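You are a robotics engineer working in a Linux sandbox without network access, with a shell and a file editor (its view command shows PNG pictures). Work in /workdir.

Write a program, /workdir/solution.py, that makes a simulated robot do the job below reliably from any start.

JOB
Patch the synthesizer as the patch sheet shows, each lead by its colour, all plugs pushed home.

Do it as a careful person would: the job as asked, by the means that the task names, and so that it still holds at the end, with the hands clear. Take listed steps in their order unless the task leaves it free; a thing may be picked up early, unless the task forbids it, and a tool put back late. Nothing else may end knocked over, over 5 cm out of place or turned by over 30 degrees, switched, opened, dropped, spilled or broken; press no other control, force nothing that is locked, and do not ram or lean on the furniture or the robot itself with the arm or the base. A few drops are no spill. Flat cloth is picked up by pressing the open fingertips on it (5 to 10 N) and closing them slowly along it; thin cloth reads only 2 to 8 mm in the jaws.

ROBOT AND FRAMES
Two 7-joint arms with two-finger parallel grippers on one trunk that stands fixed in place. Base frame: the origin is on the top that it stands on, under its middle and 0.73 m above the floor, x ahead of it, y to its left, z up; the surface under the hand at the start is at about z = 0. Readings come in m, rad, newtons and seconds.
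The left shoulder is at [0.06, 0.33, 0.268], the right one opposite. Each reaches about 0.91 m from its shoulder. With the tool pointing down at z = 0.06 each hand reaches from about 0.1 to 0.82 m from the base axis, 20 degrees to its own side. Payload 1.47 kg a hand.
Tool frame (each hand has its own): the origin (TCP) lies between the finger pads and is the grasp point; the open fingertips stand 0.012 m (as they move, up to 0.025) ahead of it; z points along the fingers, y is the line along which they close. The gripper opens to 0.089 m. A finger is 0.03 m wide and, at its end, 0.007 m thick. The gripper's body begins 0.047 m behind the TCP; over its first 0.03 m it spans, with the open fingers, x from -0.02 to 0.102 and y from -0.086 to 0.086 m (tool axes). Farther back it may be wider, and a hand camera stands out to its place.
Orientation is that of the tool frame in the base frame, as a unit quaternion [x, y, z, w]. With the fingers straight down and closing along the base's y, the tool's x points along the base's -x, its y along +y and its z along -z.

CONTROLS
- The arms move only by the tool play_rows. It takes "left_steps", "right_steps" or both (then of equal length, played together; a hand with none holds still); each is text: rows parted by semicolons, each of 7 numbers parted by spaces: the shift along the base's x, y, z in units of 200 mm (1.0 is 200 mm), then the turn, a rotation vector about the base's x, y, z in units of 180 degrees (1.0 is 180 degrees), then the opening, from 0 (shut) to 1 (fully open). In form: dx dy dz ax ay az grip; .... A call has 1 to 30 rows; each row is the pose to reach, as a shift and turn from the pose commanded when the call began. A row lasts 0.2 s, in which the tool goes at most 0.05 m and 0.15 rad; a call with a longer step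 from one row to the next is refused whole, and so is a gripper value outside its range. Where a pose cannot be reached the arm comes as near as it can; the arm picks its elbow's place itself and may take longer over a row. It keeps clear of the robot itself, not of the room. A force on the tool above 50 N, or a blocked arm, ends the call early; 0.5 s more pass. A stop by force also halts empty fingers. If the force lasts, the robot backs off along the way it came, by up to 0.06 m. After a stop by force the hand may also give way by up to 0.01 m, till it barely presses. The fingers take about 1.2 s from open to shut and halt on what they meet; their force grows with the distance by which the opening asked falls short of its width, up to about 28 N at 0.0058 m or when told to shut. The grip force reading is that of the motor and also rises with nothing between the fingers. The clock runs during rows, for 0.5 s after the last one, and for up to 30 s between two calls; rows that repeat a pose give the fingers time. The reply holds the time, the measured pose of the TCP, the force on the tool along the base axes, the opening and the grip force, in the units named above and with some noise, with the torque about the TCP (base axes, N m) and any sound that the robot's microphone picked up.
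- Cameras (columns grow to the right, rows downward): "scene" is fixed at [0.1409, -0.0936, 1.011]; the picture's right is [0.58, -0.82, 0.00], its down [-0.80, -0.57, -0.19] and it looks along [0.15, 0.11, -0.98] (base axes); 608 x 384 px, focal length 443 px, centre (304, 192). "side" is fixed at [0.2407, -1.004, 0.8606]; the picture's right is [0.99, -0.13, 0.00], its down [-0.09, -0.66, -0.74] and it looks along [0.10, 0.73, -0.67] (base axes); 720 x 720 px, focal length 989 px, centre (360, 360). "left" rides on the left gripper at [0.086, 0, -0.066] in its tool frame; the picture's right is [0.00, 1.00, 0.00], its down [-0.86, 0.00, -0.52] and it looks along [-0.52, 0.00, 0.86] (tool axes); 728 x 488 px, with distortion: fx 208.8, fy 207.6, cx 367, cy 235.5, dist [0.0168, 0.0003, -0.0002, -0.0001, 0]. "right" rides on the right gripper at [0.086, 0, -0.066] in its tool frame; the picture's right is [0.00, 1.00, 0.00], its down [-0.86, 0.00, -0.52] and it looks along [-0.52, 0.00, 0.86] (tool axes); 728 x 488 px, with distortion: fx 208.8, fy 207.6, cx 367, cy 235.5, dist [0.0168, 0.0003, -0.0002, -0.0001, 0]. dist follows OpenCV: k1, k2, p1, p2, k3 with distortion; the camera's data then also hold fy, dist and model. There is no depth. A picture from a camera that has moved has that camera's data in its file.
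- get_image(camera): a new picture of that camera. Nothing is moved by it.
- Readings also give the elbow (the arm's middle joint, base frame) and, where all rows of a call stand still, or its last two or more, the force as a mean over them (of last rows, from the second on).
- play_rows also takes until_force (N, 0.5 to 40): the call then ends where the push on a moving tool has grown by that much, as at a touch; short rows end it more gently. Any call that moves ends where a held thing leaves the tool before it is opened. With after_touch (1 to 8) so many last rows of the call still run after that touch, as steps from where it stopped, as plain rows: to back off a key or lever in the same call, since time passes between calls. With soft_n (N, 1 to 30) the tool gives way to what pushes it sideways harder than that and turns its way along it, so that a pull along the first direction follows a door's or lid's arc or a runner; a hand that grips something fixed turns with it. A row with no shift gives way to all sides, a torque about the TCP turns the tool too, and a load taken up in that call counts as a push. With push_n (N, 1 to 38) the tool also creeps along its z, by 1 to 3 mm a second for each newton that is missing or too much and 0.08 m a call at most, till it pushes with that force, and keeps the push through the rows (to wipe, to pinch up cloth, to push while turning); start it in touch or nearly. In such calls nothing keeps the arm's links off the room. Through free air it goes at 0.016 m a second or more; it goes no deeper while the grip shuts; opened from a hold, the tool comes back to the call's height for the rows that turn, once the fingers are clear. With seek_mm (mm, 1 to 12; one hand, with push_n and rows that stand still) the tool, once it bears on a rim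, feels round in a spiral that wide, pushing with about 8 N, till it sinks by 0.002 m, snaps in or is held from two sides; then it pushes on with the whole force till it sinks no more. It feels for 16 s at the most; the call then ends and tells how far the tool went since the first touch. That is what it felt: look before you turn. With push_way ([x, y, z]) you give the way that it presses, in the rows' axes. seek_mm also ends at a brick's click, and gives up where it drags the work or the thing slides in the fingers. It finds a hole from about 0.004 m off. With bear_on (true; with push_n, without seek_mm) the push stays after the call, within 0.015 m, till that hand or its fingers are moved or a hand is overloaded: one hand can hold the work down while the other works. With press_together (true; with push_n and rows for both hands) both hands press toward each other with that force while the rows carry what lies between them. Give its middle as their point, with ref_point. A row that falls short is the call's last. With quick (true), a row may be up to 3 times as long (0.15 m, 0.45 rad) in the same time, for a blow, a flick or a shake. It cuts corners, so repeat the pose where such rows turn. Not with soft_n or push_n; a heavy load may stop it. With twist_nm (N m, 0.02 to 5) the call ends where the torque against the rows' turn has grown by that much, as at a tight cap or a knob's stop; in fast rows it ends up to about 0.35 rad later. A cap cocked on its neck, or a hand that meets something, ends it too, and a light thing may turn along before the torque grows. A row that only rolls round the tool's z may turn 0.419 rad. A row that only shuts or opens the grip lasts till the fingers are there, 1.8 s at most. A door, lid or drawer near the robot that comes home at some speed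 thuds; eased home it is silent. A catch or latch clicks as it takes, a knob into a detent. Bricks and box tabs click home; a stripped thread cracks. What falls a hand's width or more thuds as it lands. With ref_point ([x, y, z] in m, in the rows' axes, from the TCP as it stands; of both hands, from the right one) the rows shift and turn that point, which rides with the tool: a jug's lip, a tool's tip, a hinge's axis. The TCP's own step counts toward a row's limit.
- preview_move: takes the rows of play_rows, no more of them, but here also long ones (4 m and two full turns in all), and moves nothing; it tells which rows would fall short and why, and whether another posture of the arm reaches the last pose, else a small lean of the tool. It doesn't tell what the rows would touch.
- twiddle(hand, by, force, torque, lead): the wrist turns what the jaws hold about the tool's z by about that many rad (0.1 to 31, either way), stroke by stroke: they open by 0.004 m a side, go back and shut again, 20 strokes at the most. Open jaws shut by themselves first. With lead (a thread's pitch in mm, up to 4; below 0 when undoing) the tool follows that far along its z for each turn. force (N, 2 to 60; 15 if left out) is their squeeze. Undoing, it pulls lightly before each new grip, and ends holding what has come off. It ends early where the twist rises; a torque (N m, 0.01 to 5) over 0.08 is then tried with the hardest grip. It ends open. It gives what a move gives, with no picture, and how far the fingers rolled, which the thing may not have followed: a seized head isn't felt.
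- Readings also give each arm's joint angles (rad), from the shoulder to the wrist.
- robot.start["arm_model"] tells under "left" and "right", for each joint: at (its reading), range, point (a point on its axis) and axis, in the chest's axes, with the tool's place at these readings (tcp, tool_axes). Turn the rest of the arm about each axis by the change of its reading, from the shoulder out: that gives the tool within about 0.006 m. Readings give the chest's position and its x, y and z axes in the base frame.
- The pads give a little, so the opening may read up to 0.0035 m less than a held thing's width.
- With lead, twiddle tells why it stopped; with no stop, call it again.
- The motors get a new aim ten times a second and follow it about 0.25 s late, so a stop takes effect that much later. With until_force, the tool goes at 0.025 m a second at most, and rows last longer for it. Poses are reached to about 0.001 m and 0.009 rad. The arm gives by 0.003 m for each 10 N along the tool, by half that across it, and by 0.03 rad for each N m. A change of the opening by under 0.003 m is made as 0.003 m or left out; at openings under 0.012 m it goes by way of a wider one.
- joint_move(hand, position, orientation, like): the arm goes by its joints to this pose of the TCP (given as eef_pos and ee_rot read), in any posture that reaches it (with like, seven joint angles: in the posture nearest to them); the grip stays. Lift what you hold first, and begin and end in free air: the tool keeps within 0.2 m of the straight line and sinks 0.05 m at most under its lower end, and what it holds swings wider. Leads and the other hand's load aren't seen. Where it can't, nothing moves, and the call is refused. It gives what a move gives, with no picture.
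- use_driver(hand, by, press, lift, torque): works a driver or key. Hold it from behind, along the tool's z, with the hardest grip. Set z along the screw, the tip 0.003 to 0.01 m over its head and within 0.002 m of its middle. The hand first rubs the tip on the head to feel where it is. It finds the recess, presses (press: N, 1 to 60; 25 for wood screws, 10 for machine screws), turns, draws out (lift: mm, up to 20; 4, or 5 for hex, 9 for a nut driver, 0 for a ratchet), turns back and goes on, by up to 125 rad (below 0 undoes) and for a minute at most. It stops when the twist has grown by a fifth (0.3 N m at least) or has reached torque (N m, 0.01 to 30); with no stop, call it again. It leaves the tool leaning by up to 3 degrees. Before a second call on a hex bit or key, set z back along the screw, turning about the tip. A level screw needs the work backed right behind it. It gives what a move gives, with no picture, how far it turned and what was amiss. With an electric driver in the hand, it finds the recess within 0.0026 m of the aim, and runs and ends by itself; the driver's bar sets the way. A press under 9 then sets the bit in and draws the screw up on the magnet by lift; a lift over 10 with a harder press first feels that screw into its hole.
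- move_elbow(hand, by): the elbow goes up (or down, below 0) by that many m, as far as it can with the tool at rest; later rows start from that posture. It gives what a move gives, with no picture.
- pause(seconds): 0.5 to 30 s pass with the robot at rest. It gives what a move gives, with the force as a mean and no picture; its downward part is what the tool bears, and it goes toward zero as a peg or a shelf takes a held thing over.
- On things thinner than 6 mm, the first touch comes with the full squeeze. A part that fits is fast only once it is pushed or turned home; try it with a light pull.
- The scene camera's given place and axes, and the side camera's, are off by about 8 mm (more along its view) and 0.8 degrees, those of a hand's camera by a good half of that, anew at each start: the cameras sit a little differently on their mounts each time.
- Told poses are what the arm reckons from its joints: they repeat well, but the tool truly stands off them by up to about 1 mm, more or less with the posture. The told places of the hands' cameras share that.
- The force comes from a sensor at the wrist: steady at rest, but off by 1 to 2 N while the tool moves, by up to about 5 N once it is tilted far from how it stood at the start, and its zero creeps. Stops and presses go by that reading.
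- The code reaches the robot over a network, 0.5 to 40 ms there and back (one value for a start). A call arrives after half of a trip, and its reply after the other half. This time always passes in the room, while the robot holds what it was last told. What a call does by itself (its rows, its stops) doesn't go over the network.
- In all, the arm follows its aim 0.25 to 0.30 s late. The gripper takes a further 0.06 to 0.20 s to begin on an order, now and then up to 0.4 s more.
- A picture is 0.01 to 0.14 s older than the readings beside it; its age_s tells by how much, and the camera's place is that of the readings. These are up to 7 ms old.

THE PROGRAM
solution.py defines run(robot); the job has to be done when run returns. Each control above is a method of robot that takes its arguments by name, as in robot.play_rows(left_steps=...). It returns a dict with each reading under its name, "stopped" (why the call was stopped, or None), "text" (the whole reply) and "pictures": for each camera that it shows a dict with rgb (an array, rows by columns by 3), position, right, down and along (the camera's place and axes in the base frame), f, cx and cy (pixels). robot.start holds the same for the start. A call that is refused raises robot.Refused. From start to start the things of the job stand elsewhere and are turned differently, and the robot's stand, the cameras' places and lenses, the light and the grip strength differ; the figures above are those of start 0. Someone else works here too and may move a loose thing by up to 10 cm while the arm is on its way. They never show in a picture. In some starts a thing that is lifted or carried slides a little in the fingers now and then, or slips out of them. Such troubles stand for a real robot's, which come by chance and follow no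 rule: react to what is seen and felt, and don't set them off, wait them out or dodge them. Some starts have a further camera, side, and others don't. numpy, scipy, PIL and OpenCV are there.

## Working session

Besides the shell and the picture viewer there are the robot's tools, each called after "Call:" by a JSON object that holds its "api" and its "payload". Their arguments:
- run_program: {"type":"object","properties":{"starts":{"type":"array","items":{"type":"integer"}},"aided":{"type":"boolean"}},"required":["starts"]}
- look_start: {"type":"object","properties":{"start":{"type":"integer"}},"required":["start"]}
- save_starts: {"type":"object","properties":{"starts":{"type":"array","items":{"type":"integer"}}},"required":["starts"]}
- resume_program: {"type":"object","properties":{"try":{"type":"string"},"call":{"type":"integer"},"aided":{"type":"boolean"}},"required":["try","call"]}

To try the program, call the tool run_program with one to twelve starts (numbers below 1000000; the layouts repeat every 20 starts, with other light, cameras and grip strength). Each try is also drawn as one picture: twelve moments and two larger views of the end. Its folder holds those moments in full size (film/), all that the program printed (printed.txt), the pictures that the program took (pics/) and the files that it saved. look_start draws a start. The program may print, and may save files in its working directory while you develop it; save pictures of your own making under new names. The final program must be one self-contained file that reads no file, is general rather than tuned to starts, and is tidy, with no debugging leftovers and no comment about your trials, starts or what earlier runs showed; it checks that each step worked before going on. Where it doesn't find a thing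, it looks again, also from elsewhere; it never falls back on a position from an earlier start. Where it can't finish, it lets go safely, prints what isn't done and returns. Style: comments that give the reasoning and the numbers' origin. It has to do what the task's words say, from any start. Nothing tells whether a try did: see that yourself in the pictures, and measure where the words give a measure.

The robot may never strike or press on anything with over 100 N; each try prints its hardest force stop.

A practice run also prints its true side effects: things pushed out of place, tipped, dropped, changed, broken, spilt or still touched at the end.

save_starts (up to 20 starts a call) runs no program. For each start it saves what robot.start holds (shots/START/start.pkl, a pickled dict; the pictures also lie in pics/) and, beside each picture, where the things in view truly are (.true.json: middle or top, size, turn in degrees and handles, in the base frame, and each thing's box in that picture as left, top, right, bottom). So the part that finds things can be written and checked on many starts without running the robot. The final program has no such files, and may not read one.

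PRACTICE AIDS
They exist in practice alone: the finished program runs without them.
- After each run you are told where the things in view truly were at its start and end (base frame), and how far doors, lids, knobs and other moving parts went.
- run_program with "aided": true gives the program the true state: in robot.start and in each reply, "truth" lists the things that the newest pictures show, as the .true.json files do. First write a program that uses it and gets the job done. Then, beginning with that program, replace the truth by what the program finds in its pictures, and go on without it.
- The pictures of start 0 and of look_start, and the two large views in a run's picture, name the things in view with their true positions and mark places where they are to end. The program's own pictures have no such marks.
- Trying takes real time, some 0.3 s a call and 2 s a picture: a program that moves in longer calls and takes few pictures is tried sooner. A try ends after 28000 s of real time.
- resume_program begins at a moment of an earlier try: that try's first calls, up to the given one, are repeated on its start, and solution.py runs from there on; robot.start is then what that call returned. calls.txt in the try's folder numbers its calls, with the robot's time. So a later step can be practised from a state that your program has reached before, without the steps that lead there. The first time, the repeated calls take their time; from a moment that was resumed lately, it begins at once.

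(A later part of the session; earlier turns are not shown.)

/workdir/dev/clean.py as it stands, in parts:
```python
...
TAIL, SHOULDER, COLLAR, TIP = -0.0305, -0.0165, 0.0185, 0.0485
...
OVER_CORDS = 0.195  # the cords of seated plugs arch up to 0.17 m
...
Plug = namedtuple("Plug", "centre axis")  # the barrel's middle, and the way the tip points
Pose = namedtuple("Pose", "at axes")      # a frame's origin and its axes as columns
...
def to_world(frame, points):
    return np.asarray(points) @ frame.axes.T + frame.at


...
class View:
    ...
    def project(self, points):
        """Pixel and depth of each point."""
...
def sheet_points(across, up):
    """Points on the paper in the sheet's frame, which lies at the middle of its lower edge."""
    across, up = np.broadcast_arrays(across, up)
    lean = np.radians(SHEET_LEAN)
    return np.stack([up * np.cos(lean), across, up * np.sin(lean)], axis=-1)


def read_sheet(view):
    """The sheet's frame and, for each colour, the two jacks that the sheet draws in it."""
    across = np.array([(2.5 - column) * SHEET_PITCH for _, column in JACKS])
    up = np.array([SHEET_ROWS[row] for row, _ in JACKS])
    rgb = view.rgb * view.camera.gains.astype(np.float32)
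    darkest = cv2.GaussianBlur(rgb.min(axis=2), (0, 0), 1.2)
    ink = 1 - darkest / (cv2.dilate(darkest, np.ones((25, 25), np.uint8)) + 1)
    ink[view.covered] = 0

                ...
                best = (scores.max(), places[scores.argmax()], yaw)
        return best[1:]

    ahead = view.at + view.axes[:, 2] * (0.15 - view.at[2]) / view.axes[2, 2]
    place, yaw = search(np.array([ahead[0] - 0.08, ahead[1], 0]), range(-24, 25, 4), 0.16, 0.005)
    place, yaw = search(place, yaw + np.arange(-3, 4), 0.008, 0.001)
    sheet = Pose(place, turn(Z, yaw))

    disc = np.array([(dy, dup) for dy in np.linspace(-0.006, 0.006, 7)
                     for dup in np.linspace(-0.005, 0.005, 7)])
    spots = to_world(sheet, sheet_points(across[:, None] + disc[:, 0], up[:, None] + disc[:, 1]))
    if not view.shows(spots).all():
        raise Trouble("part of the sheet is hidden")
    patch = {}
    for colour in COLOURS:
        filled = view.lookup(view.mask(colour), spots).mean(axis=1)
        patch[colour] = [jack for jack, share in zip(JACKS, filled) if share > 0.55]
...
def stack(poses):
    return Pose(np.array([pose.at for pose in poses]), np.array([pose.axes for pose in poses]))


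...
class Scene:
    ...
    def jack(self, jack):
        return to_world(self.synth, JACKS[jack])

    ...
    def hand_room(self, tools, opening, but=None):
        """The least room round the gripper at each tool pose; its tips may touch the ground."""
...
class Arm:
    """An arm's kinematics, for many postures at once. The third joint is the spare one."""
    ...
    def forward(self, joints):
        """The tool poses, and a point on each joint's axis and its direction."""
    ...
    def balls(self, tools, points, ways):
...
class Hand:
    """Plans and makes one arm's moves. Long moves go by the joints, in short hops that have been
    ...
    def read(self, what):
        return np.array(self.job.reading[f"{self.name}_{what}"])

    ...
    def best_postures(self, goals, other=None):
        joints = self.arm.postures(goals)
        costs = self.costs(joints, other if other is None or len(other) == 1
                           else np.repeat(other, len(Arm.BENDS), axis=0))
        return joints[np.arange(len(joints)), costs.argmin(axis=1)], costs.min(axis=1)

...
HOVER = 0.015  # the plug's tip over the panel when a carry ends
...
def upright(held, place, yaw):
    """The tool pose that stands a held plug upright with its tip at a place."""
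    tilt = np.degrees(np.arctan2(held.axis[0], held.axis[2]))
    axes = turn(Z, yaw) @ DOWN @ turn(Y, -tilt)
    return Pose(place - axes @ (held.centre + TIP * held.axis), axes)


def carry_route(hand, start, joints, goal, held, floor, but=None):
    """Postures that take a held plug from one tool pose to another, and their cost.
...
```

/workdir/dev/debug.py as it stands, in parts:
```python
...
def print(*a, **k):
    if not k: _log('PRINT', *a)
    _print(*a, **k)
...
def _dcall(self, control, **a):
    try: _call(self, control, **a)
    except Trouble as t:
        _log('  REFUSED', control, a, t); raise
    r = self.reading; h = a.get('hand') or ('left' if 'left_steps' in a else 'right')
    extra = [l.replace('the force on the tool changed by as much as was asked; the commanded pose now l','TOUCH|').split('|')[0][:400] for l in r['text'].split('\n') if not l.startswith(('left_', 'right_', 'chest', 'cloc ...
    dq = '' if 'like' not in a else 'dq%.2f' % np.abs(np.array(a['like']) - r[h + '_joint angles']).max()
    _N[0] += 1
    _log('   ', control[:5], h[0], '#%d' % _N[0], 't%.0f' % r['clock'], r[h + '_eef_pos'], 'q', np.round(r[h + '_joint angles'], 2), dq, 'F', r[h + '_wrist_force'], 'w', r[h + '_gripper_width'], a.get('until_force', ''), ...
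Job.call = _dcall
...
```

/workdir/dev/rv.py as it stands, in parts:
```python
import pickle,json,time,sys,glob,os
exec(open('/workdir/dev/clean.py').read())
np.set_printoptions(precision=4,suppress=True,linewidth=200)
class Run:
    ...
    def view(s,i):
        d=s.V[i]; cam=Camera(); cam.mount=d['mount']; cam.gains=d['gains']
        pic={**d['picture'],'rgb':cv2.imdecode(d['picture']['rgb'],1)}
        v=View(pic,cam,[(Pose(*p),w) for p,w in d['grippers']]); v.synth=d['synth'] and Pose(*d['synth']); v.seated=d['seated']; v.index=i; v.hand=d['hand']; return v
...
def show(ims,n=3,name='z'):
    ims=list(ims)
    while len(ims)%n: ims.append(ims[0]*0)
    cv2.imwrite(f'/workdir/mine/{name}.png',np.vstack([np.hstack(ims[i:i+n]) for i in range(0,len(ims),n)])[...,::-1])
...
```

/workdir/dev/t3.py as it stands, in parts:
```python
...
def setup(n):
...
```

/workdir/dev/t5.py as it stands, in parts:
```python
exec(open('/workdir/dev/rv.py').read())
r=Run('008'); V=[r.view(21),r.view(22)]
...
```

View /workdir/mine/z.png

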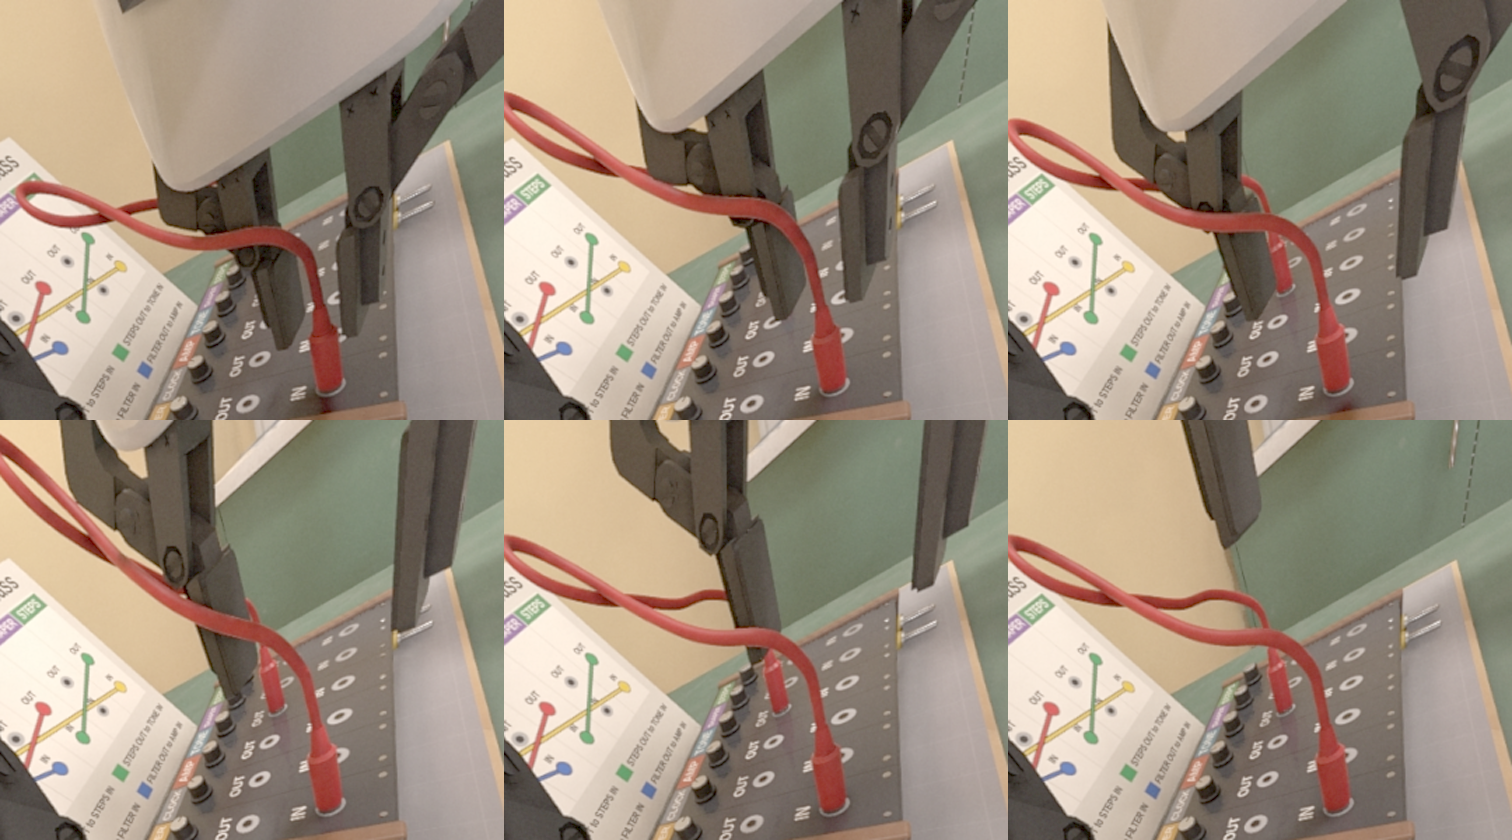

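```bash
cd /workdir && cat dev/t3.py; cat dev/h4.py; awk '/regrip green/,/insert green/' runs/010_start0/log.txt | cut -c1-200 | tail -32
```

```text
import pickle,json,time,sys
exec(open('dev/clean.py').read())
np.set_printoptions(precision=3,suppress=True,linewidth=200)
class Fake:
    class Refused(Exception): pass
    def __init__(s,n): s.start=pickle.load(open(f'shots/{n}/start.pkl','rb'))
def setup(n):
    job=Job(Fake(n)); T=json.load(open(f'shots/{n}/pics/000_scene.true.json'))['things']; d={t['name']:t for t in T}
    sy=d['desktop synthesizer']; sc=job.scene
    sc.synth=Pose(np.array(sy['centre'][:2]+[0]),turn(Z,sy['yaw']+90)); sh=d['patch sheet']; sc.sheet=Pose(np.array([sh['centre'][0]-0.095,sh['centre'][1],0]),np.eye(3))
    for side in(1,): sc.reach[side]=max(0.465,side*sc.synth.at[1]+0.455)
    for c,ys in dict(green=(.332,.288),blue=(.237,.193),yellow=(-.193,-.237),red=(-.288,-.332)).items():
        sc.loose[c]=[Plug(to_world(sc.synth,(-0.0875,y,0.0165)),sc.synth.axes@-X) for y in ys]
    job.reading=dict(job.reading)
    for h in job.hands: job.reading[h.name+'_joint angles']=Hand.PARKED; job.reading[h.name+'_gripper_width']=0.03
    return job
def gs(g): return g and 'y%.3f open %.3f cost %.2f held %s %s q %s z %s'%(g.plug.centre[1],g.opening,g.cost,g.held.centre,g.held.axis,g.joints.round(2),g.tool.axes[:,2])
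if __name__=='__main__':
  for n in map(int,sys.argv[1:]):
    job=setup(n); sc=job.scene; print('start',n,sc.synth.at,job.left.arm.forward(Hand.PARKED)[0],job.left.costs(Hand.PARKED[None]))
    for c,jack in (('blue',('OUT',0)),('yellow',('IN',5)),('red',('OUT',3)),('green',('IN',3))):
        for p in sc.loose[c]:
            t=time.time(); h=job.hand_for(p.centre); g=plan_final_grip(h,p,jack); print(c,'%.1fs'%(time.time()-t),gs(g))
            if g: print('     ',[(a,round(b,2)) for a,b in np.array(find_headings(h,g.held,jack)[:5]).tolist()])
        if c in('blue','yellow'):
            sc.loose[c]=[min(sc.loose[c],key=lambda p:abs(p.centre[1]-sc.synth.at[1]))]; sc.seated[jack]=c
            t=time.time(); r=job.plan_shift(sc.loose[c],c,jack); print('  shift %.1fs'%(time.time()-t),r and (gs(r[0]),to_frame(sc.synth,r[1].centre),r[1].axis)); sc.loose[c]=[]
exec(open('dev/t3.py').read().split("if __name__")[0])
P={'red': [('OUT', 3), ('IN', 0)], 'green': [('OUT', 5), ('IN', 3)], 'yellow': [('OUT', 1), ('IN', 5)], 'blue': [('OUT', 0), ('IN', 2)]}
for n in map(int,sys.argv[1:]):
    job=setup(n); sc=job.scene; print(n,sc.synth.at)
    for c in P:
        t=time.time(); d=job.choose_direct(sc.loose[c],P[c])
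        if d:
            g,j=d; cost,path,yaw=plan_carry(g.hand,g.tool,g.joints,g.held,j,0,g.plug); tz=carry_points(g.hand.arm.forward(path)[0],(g.held.centre+TIP*g.held.axis)[None])[:,0]
            print(c,'%.1fs'%(time.time()-t),j,'y%.3f'%to_frame(sc.synth,g.plug.centre)[1],'grip %.1f carry %.1f yaw %d tipz %.3f'%(g.cost,cost,yaw,tz[:,2].max()),path[-1].round(1))
            sc.loose[c]=[p for p in sc.loose[c] if p is not g.plug]; sc.seated[j]=c
        else: print(c,'no direct'); j=P[c][0]; sc.seated[j]=c
        g=job.choose_grip(sc.loose[c],LEANING+STEEP); j2=[k for k in P[c] if k!=j][0]
        if g:
            h=g.hand; h.held=g.held; job.reading[h.name+'_joint angles']=plan_descent(g)[0]; job.reading[h.name+'_gripper_width']=0.015
            t=time.time(); M=plan_meetings(h,sc.jack(j)+0.05*Z)
            if M:
                a,b,ch=M[0]; T=h.arm.forward(a)[0]; pl=in_world(Pose(T.at[0],T.axes[0]),g.held); print('    %.1fs'%(time.time()-t),g.held.axis.round(2),len(M),pl.centre,pl.axis.round(1),a.round(1),b.round(1),h.way_to(a) is not None)
            else: print('    no meeting')
            h.held=None; job.reading[h.name+'_joint angles']=Hand.PARKED; job.reading[h.name+'_gripper_width']=0.03
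        else: print('    no grip', job.choose_grip(sc.loose[c],BY_PIN) is not None)
        sc.loose[c]=[]; sc.seated[j2]=c
[ 337]     joint l #269 t470 [0.5413, 0.1862, 0.2258] q [ 0.23  0.25 -0.    1.71  0.14  1.36  0.49] dq0.01 F [-0.3, 0.0, -0.5] w 0.0151  
[ 339]     joint l #270 t472 [0.371, -0.0146, 0.2968] q [0.44 0.28 0.03 1.65 0.71 1.78 0.45] dq0.03 F [-1.1, -1.3, 0.7] w 0.0151  
[ 340]     joint r #271 t474 [0.4096, -0.2162, 0.2685] q [ 0.06 -0.24 -0.01  2.2   0.42  1.4  -1.42] dq0.01 F [0.4, -0.5, -0.2] w 0.0397  
[ 341]     joint r #272 t476 [0.3946, -0.1495, 0.2662] q [ 0.02 -0.18 -0.01  2.3   0.84  1.47 -0.53] dq0.00 F [1.0, -0.5, -0.3] w 0.0397  
[ 341]     joint r #273 t477 [0.4059, -0.1149, 0.2825] q [ 0.   -0.13 -0.02  2.37  1.16  1.52  0.15] dq0.02 F [0.9, -0.4, 0.0] w 0.0397  
[ 342]     view 54 left [ 0.48 -0.    0.28]
[ 342]   probe c[ 0.3665 -0.0235  0.275 ] ax[ 0.695 -0.123 -0.708] [('g', [0.368, -0.024, 0.273], -92.0, 45), ('g', [0.311, -0.046, 0.076], -105.0, 0)]
[ 342]     joint r #274 t478 [0.3974, -0.0684, 0.2658] q [ 0.07 -0.12  0.05  2.41  1.26  1.4   0.14] dq0.05 F [1.0, -0.8, -0.2] w 0.0397  
[ 343]     play_ r #275 t480 [0.3922, -0.041, 0.2568] q [ 0.11 -0.11  0.1   2.43  1.33  1.34  0.13]  F [0.8, -0.6, -0.3] w 0.0397 6 
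[ 344]     play_ r #276 t482 [0.3921, -0.041, 0.2566] q [ 0.11 -0.11  0.1   2.43  1.33  1.34  0.13]  F [0.5, -0.5, 0.0] w 0.0059  
[ 344]     view 55 left [ 0.48  -0.     0.281]
[ 344]   probe c[ 0.3667 -0.0236  0.2752] ax[ 0.697 -0.121 -0.707] [('g', [0.368, -0.024, 0.273], -92.0, 45), ('g', [0.311, -0.046, 0.076], -105.0, 0)]
[ 345]     play_ l #277 t483 [0.3711, -0.0147, 0.2969] q [0.44 0.28 0.03 1.65 0.7  1.78 0.45]  F [-0.9, -1.3, 1.2] w 0.0257  
[ 345]     joint l #278 t485 [0.3693, -0.0138, 0.2983] q [0.47 0.17 0.03 1.75 0.66 1.64 0.47] dq0.03 F [-0.4, -0.8, 0.9] w 0.0257  
[ 346]     joint l #279 t486 [0.3635, -0.0148, 0.3015] q [ 0.53 -0.05  0.06  1.95  0.56  1.36  0.55] dq0.06 F [-0.7, -1.4, 0.7] w 0.0257  
[ 346]     joint l #280 t487 [0.3618, -0.0148, 0.3018] q [ 0.67 -0.14 -0.02  2.05  0.47  1.21  0.64] dq0.02 F [-0.2, -1.3, 0.8] w 0.0257  
[ 347]     joint l #281 t488 [0.3568, -0.0158, 0.3011] q [ 0.44 -0.31  0.3   2.23  0.36  0.96  0.77] dq0.01 F [-0.3, -1.3, 0.7] w 0.0257  
[ 347]     joint l #282 t489 [0.3503, -0.0183, 0.2992] q [ 0.3  -0.51  0.61  2.44  0.07  0.64  1.14] dq0.01 F [0.5, -0.9, -0.2] w 0.0257  
[ 348]     joint l #283 t490 [0.349, -0.0194, 0.297] q [ 0.35 -0.52  0.61  2.48 -0.2   0.57  1.41] dq0.02 F [1.0, -0.6, -0.3] w 0.0257  
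[ 348]     joint l #284 t491 [0.3469, -0.0197, 0.2948] q [ 0.4  -0.51  0.61  2.5  -0.52  0.58  1.72] dq0.03 F [1.2, -1.0, -0.3] w 0.0257  
[ 349]     play_ l #285 t492 [0.3475, -0.0206, 0.2957] q [ 0.39 -0.51  0.62  2.5  -0.52  0.57  1.73]  F [1.3, -0.8, 0.2] w 0.0257  
[ 349]   probe [('g', [0.368, -0.024, 0.273], -92.0, 45), ('g', [0.311, -0.046, 0.076], -105.0, 0)]
[ 350]     play_ l #286 t494 [0.3476, -0.0203, 0.2956] q [ 0.38 -0.51  0.63  2.5  -0.52  0.58  1.74]  F [1.0, 0.3, -0.3] w 0.0151  
[ 351]     play_ r #287 t495 [0.3928, -0.041, 0.2568] q [ 0.11 -0.1   0.1   2.43  1.33  1.34  0.13]  F [0.9, -0.6, -0.2] w 0.03  
[ 352]     joint r #288 t496 [0.4007, -0.084, 0.2725] q [ 0.04 -0.13  0.03  2.4   1.23  1.44  0.15] dq0.03 F [0.5, -0.2, 0.0] w 0.03  
[ 352]     joint r #289 t497 [0.4053, -0.1058, 0.2804] q [ 0.01 -0.13 -0.01  2.38  1.18  1.49  0.15] dq0.01 F [0.9, -0.6, 0.0] w 0.03  
[ 354]     joint r #290 t498 [0.3947, -0.1561, 0.2622] q [ 0.04 -0.19 -0.    2.28  0.76  1.44 -0.74] dq0.00 F [0.8, -0.7, -0.2] w 0.03  
[ 355]     joint r #291 t500 [0.4176, -0.23, 0.2746] q [ 0.09 -0.25 -0.02  2.18  0.33  1.38 -1.62] dq0.02 F [0.2, -0.7, -0.1] w 0.03  
[ 356]     joint r #292 t502 [0.4492, -0.291, 0.3143] q [ 0.15 -0.3  -0.04  2.1  -0.02  1.34 -2.28] dq0.05 F [0.0, -0.2, -0.2] w 0.03  
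[ 357]     view 56 left [0.357 0.019 0.4  ]
[ 357]   probe c[ 0.3666 -0.0242  0.2753] ax[ 0.696 -0.121 -0.708] [('g', [0.368, -0.025, 0.273], -92.0, 45), ('g', [0.311, -0.046, 0.076], -105.0, 0)]
[ 357] insert green ('OUT', 5)
```

```bash
cd /workdir && cat > dev/h5.py <<'E'
exec(open('dev/t3.py').read().split("if __name__")[0])
import glob
def load(run,i,n=0):
    job=setup(n); sc=job.scene; d=pickle.load(open(glob.glob(f'runs/{run}*')[0]+'/snaps.pkl','rb'))[i]
    sc.synth, sc.sheet, sc.seated, sc.reach, job.patch, job.last_seen = Pose(*d['synth']), Pose(*d['sheet']), d['seated'], d['reach'], d['patch'], d['last']
    sc.loose = {c: [Plug(*p) for p in v] for c, v in d['loose'].items()}
    return job
def put(h,q,w=None):
    T=h.arm.forward(np.array(q,float))[0]; r=h.job.reading; r[h.name+'_joint angles']=np.array(q,float); r[h.name+'_eef_pos']=T.at[0]; r[h.name+'_ee_rot']=Rotation.from_matrix(T.axes[0]).as_quat()
    if w: r[h.name+'_gripper_width']=w
if __name__=='__main__':
    job=load('010',6); h=job.left; sc=job.scene; sc.loose['green']=[]
    put(job.right,Hand.PARKED); put(h,[0.38,-0.51,0.63,2.5,-0.52,0.58,1.74],0.015); h.held=Plug(np.array([0,0,0.0195]),Z)
    place=sc.jack(('OUT',5)); yaws=np.arange(-180,180,10)
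    tools = stack([upright(h.held, place + (COLLAR - TIP) * Z, yaw) for yaw in yaws])
    q,c=h.best_postures(tools,Hand.PARKED[None]); room=sc.hand_room(tools,0.027)
    for y,a,b,r in zip(yaws,q,c,room):
        p,k=carry_route(h,h.pose,h.joints,upright(h.held,place+HOVER*Z,y),h.held,OVER_CORDS); print(y,a.round(2),b.round(2),r.round(3),k)
E
python3 dev/h5.py
```

```text
-180 [ 1.    0.46 -0.    1.8   0.    0.89  1.  ] 0.46 0.023 inf
-170 [ 1.    0.46 -0.    1.8   0.    0.89  1.18] 0.46 0.023 inf
-160 [ 1.    0.46 -0.    1.8   0.    0.89  1.35] 0.46 0.022 inf
-150 [ 1.    0.46 -0.    1.8   0.    0.89  1.53] 0.46 0.019 inf
-140 [ 1.    0.46 -0.    1.8   0.    0.89  1.7 ] 0.46 0.017 inf
-130 [ 1.    0.46 -0.    1.8   0.    0.89  1.88] 0.46 0.016 inf
-120 [ 1.    0.46 -0.    1.8   0.    0.89  2.05] 0.46 0.016 inf
-110 [ 1.    0.46 -0.    1.8   0.    0.89  2.22] 0.46 0.016 inf
-100 [ 1.    0.46 -0.    1.8   0.    0.89  2.4 ] 0.46 0.017 inf
-90 [ 1.    0.46 -0.    1.8   0.    0.89  2.57] 0.46 0.019 inf
-80 [ 1.    0.46 -0.    1.8   0.    0.89  2.75] 0.46 0.017 inf
-70 [ 1.27  0.48 -0.3   1.79  0.17  0.9   2.81] 0.55 0.016 inf
-60 [ 0.26  0.67  0.9   1.77 -0.61  1.01 -2.8 ] 0.73 0.016 inf
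-50 [ 0.74  0.48  0.3   1.79 -0.17  0.9  -2.9 ] 0.63 0.016 inf
-40 [ 1.    0.46 -0.    1.8   0.    0.89 -2.84] 0.46 0.017 inf
-30 [ 1.    0.46 -0.    1.8   0.    0.89 -2.66] 0.46 0.019 inf
-20 [ 1.    0.46 -0.    1.8   0.    0.89 -2.49] 0.46 0.021 inf
-10 [ 1.    0.46 -0.    1.8   0.    0.89 -2.31] 0.46 0.023 inf
0 [ 1.    0.46 -0.    1.8   0.    0.89 -2.14] 0.46 0.023 inf
10 [ 1.    0.46 -0.    1.8   0.    0.89 -1.96] 0.46 0.023 inf
20 [ 1.    0.46 -0.    1.8   0.    0.89 -1.79] 0.46 0.022 inf
30 [ 1.    0.46 -0.    1.8   0.    0.89 -1.62] 0.46 0.019 inf
40 [ 1.    0.46 -0.    1.8   0.    0.89 -1.44] 0.46 0.017 inf
50 [ 1.    0.46 -0.    1.8   0.    0.89 -1.27] 0.46 0.016 inf
60 [ 1.    0.46 -0.    1.8   0.    0.89 -1.09] 0.46 0.016 inf
70 [ 1.    0.46 -0.    1.8   0.    0.89 -0.92] 0.46 0.016 inf
80 [ 1.    0.46 -0.    1.8   0.    0.89 -0.74] 0.46 0.017 inf
90 [ 1.    0.46 -0.    1.8   0.    0.89 -0.57] 0.46 0.019 inf
100 [ 1.    0.46 -0.    1.8   0.    0.89 -0.39] 0.46 0.017 inf
110 [ 1.    0.46 -0.    1.8   0.    0.89 -0.22] 0.46 0.016 inf
120 [ 1.    0.46 -0.    1.8   0.    0.89 -0.04] 0.46 0.016 inf
130 [ 1.    0.46 -0.    1.8   0.    0.89  0.13] 0.46 0.016 inf
140 [ 1.    0.46 -0.    1.8   0.    0.89  0.3 ] 0.46 0.017 inf
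150 [ 1.    0.46 -0.    1.8   0.    0.89  0.48] 0.46 0.019 inf
160 [ 1.    0.46 -0.    1.8   0.    0.89  0.65] 0.46 0.021 inf
170 [ 1.    0.46 -0.    1.8   0.    0.89  0.83] 0.46 0.023 inf
```

```bash
cd /workdir && cat > /tmp/a.py <<'E'
exec(open('dev/h5.py').read().split("if __name__=='__main__':\n    job=load")[0])
job=load('010',6); h=job.left; sc=job.scene; sc.loose['green']=[]
put(job.right,Hand.PARKED); put(h,[0.38,-0.51,0.63,2.5,-0.52,0.58,1.74],0.015); h.held=Plug(np.array([0,0,0.0195]),Z)
place=sc.jack(('OUT',5))
for z in (0.0,0.05,0.1,0.13,0.16):
    q,c=h.best_postures(stack([upright(h.held,place+z*Z,y) for y in (-150,-90,0,90,150)])); print(z,c,q[0])
for P in ([0.1, -0.3, 0, 2.1, 0, 1.34, -2.3],[0,-0.3,0,2.1,0,1.34,-2.3],[0,-0.6,0,2.1,0,1.6,-2.3],[0,-0.5,0,2.5,0,1.14,-2.3],[0,-0.6,0,2.3,0,1.44,-2.3],[0,0,0,1.5,0,1.0,-2.3],[0,-0.3,0,1.6,0,1.2,-2.3]):
  for h in job.hands:
    st=h.arm.forward(np.array(P,float)); B=h.arm.balls(*st)[0]; print(P,h.name,st[0].at[0],st[0].axes[0][:,2],'elbow',B[1],'wrist',B[8],'cam',B[-1],'ymax',(h.side*B[:,1]+Arm.RADII).max().round(3))
E
python3 /tmp/a.py
```

```text
0.0 [1.742 1.742 1.742 1.742 1.742] [ 1.003  0.415 -0.     1.769  0.     0.957  1.527]
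0.05 [inf inf inf inf inf] [ 1.736  0.522 -0.9    1.683  0.441  1.154  1.241]
0.1 [inf inf inf inf inf] [ 1.722  0.467 -0.9    1.593  0.379  1.267  1.282]
0.13 [inf inf inf inf inf] [ 1.708  0.449 -0.9    1.523  0.356  1.343  1.298]
0.16 [inf inf inf inf inf] [ 1.689  0.442 -0.9    1.44   0.346  1.425  1.309]
[0.1, -0.3, 0, 2.1, 0, 1.34, -2.3] left [0.449 0.291 0.315] [ 0.002 -0.    -1.   ] elbow [0.024 0.334 0.564] wrist [0.373 0.299 0.561] cam [0.383 0.23  0.404] ymax 0.453
[0.1, -0.3, 0, 2.1, 0, 1.34, -2.3] right [ 0.449 -0.291  0.315] [ 0.002  0.    -1.   ] elbow [ 0.024 -0.334  0.564] wrist [ 0.373 -0.299  0.561] cam [ 0.383 -0.23   0.404] ymax 0.453
[0, -0.3, 0, 2.1, 0, 1.34, -2.3] left [0.451 0.33  0.315] [ 0.002 -0.    -1.   ] elbow [0.024 0.33  0.564] wrist [0.375 0.33  0.561] cam [0.391 0.263 0.404] ymax 0.45
[0, -0.3, 0, 2.1, 0, 1.34, -2.3] right [ 0.451 -0.33   0.315] [ 0.002 -0.    -1.   ] elbow [ 0.024 -0.33   0.564] wrist [ 0.375 -0.33   0.561] cam [ 0.391 -0.263  0.404] ymax 0.45
[0, -0.6, 0, 2.1, 0, 1.6, -2.3] left [0.36  0.33  0.398] [ 0.042 -0.    -0.999] elbow [-0.062  0.33   0.54 ] wrist [0.274 0.33  0.641] cam [0.297 0.263 0.485] ymax 0.45
[0, -0.6, 0, 2.1, 0, 1.6, -2.3] right [ 0.361 -0.33   0.398] [ 0.041 -0.    -0.999] elbow [-0.062 -0.33   0.54 ] wrist [ 0.274 -0.33   0.641] cam [ 0.297 -0.263  0.485] ymax 0.45
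[0, -0.5, 0, 2.5, 0, 1.14, -2.3] left [0.386 0.33  0.232] [ 0.002 -0.    -1.   ] elbow [-0.034  0.33   0.55 ] wrist [0.309 0.33  0.478] cam [0.326 0.263 0.322] ymax 0.45
[0, -0.5, 0, 2.5, 0, 1.14, -2.3] right [ 0.386 -0.33   0.232] [ 0.002 -0.    -1.   ] elbow [-0.034 -0.33   0.55 ] wrist [ 0.309 -0.33   0.478] cam [ 0.326 -0.263  0.322] ymax 0.45
[0, -0.6, 0, 2.3, 0, 1.44, -2.3] left [0.364 0.33  0.326] [ 0.002 -0.    -1.   ] elbow [-0.062  0.33   0.54 ] wrist [0.287 0.33  0.572] cam [0.304 0.263 0.416] ymax 0.45
[0, -0.6, 0, 2.3, 0, 1.44, -2.3] right [ 0.364 -0.33   0.326] [ 0.002 -0.    -1.   ] elbow [-0.062 -0.33   0.54 ] wrist [ 0.288 -0.33   0.572] cam [ 0.304 -0.263  0.416] ymax 0.45
[0, 0, 0, 1.5, 0, 1.0, -2.3] left [0.657 0.33  0.51 ] [ 0.598  0.    -0.801] elbow [0.113 0.33  0.561] wrist [0.449 0.33  0.663] cam [0.555 0.263 0.547] ymax 0.45
[0, 0, 0, 1.5, 0, 1.0, -2.3] right [ 0.658 -0.33   0.51 ] [ 0.598  0.    -0.801] elbow [ 0.113 -0.33   0.561] wrist [ 0.449 -0.33   0.663] cam [ 0.556 -0.263  0.547] ymax 0.45
[0, -0.3, 0, 1.6, 0, 1.2, -2.3] left [0.541 0.33  0.578] [ 0.598  0.    -0.801] elbow [0.024 0.33  0.564] wrist [0.333 0.33  0.73 ] cam [0.44  0.263 0.614] ymax 0.45
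[0, -0.3, 0, 1.6, 0, 1.2, -2.3] right [ 0.542 -0.33   0.578] [ 0.598  0.    -0.801] elbow [ 0.024 -0.33   0.564] wrist [ 0.333 -0.33   0.73 ] cam [ 0.44  -0.263  0.614] ymax 0.45
```

```bash
cd /workdir && awk '/\] find_patch/,/<- find_patch/' runs/010_start0/log.txt | grep view; cat > /tmp/a.py <<'E'
exec(open('/workdir/dev/rv.py').read())
r=Run('010')
ims=[]
for i in (10,11,12,13):
    v=r.view(i); im=np.clip(v.rgb*1.2,0,255).astype(np.uint8)
    src=open('/workdir/dev/clean.py').read()
    s=src[src.index('def read_sheet'):src.index('    disc = np.array')]+'    return sheet,across,up\n'
    exec(s); sh,ac,up=read_sheet(v); print(sh.at,np.degrees(sh.axes[1,0]))
    for p in v.project(to_world(sh,sheet_points(ac,up)))[0]: cv2.circle(im,tuple(int(a) for a in p),3,(255,0,255),-1)
    ims.append(im)
show(ims,2)
E
python3 /tmp/a.py
```

```text
[  16]     view 9 right [ 0.402 -0.027  0.393]
[  18]     view 10 left [0.339 0.077 0.393]
[  20]     view 11 right [ 0.351 -0.127  0.384]
[  22]     view 12 right [ 0.424 -0.027  0.446]
[ 0.8252 -0.0617  0.    ] 1.999593868184039
[ 0.8375 -0.0532  0.    ] 0.0
[ 0.5577 -0.0443  0.    ] -0.9999492312032947
[0.1047 0.3656 0.    ] 0.0
```

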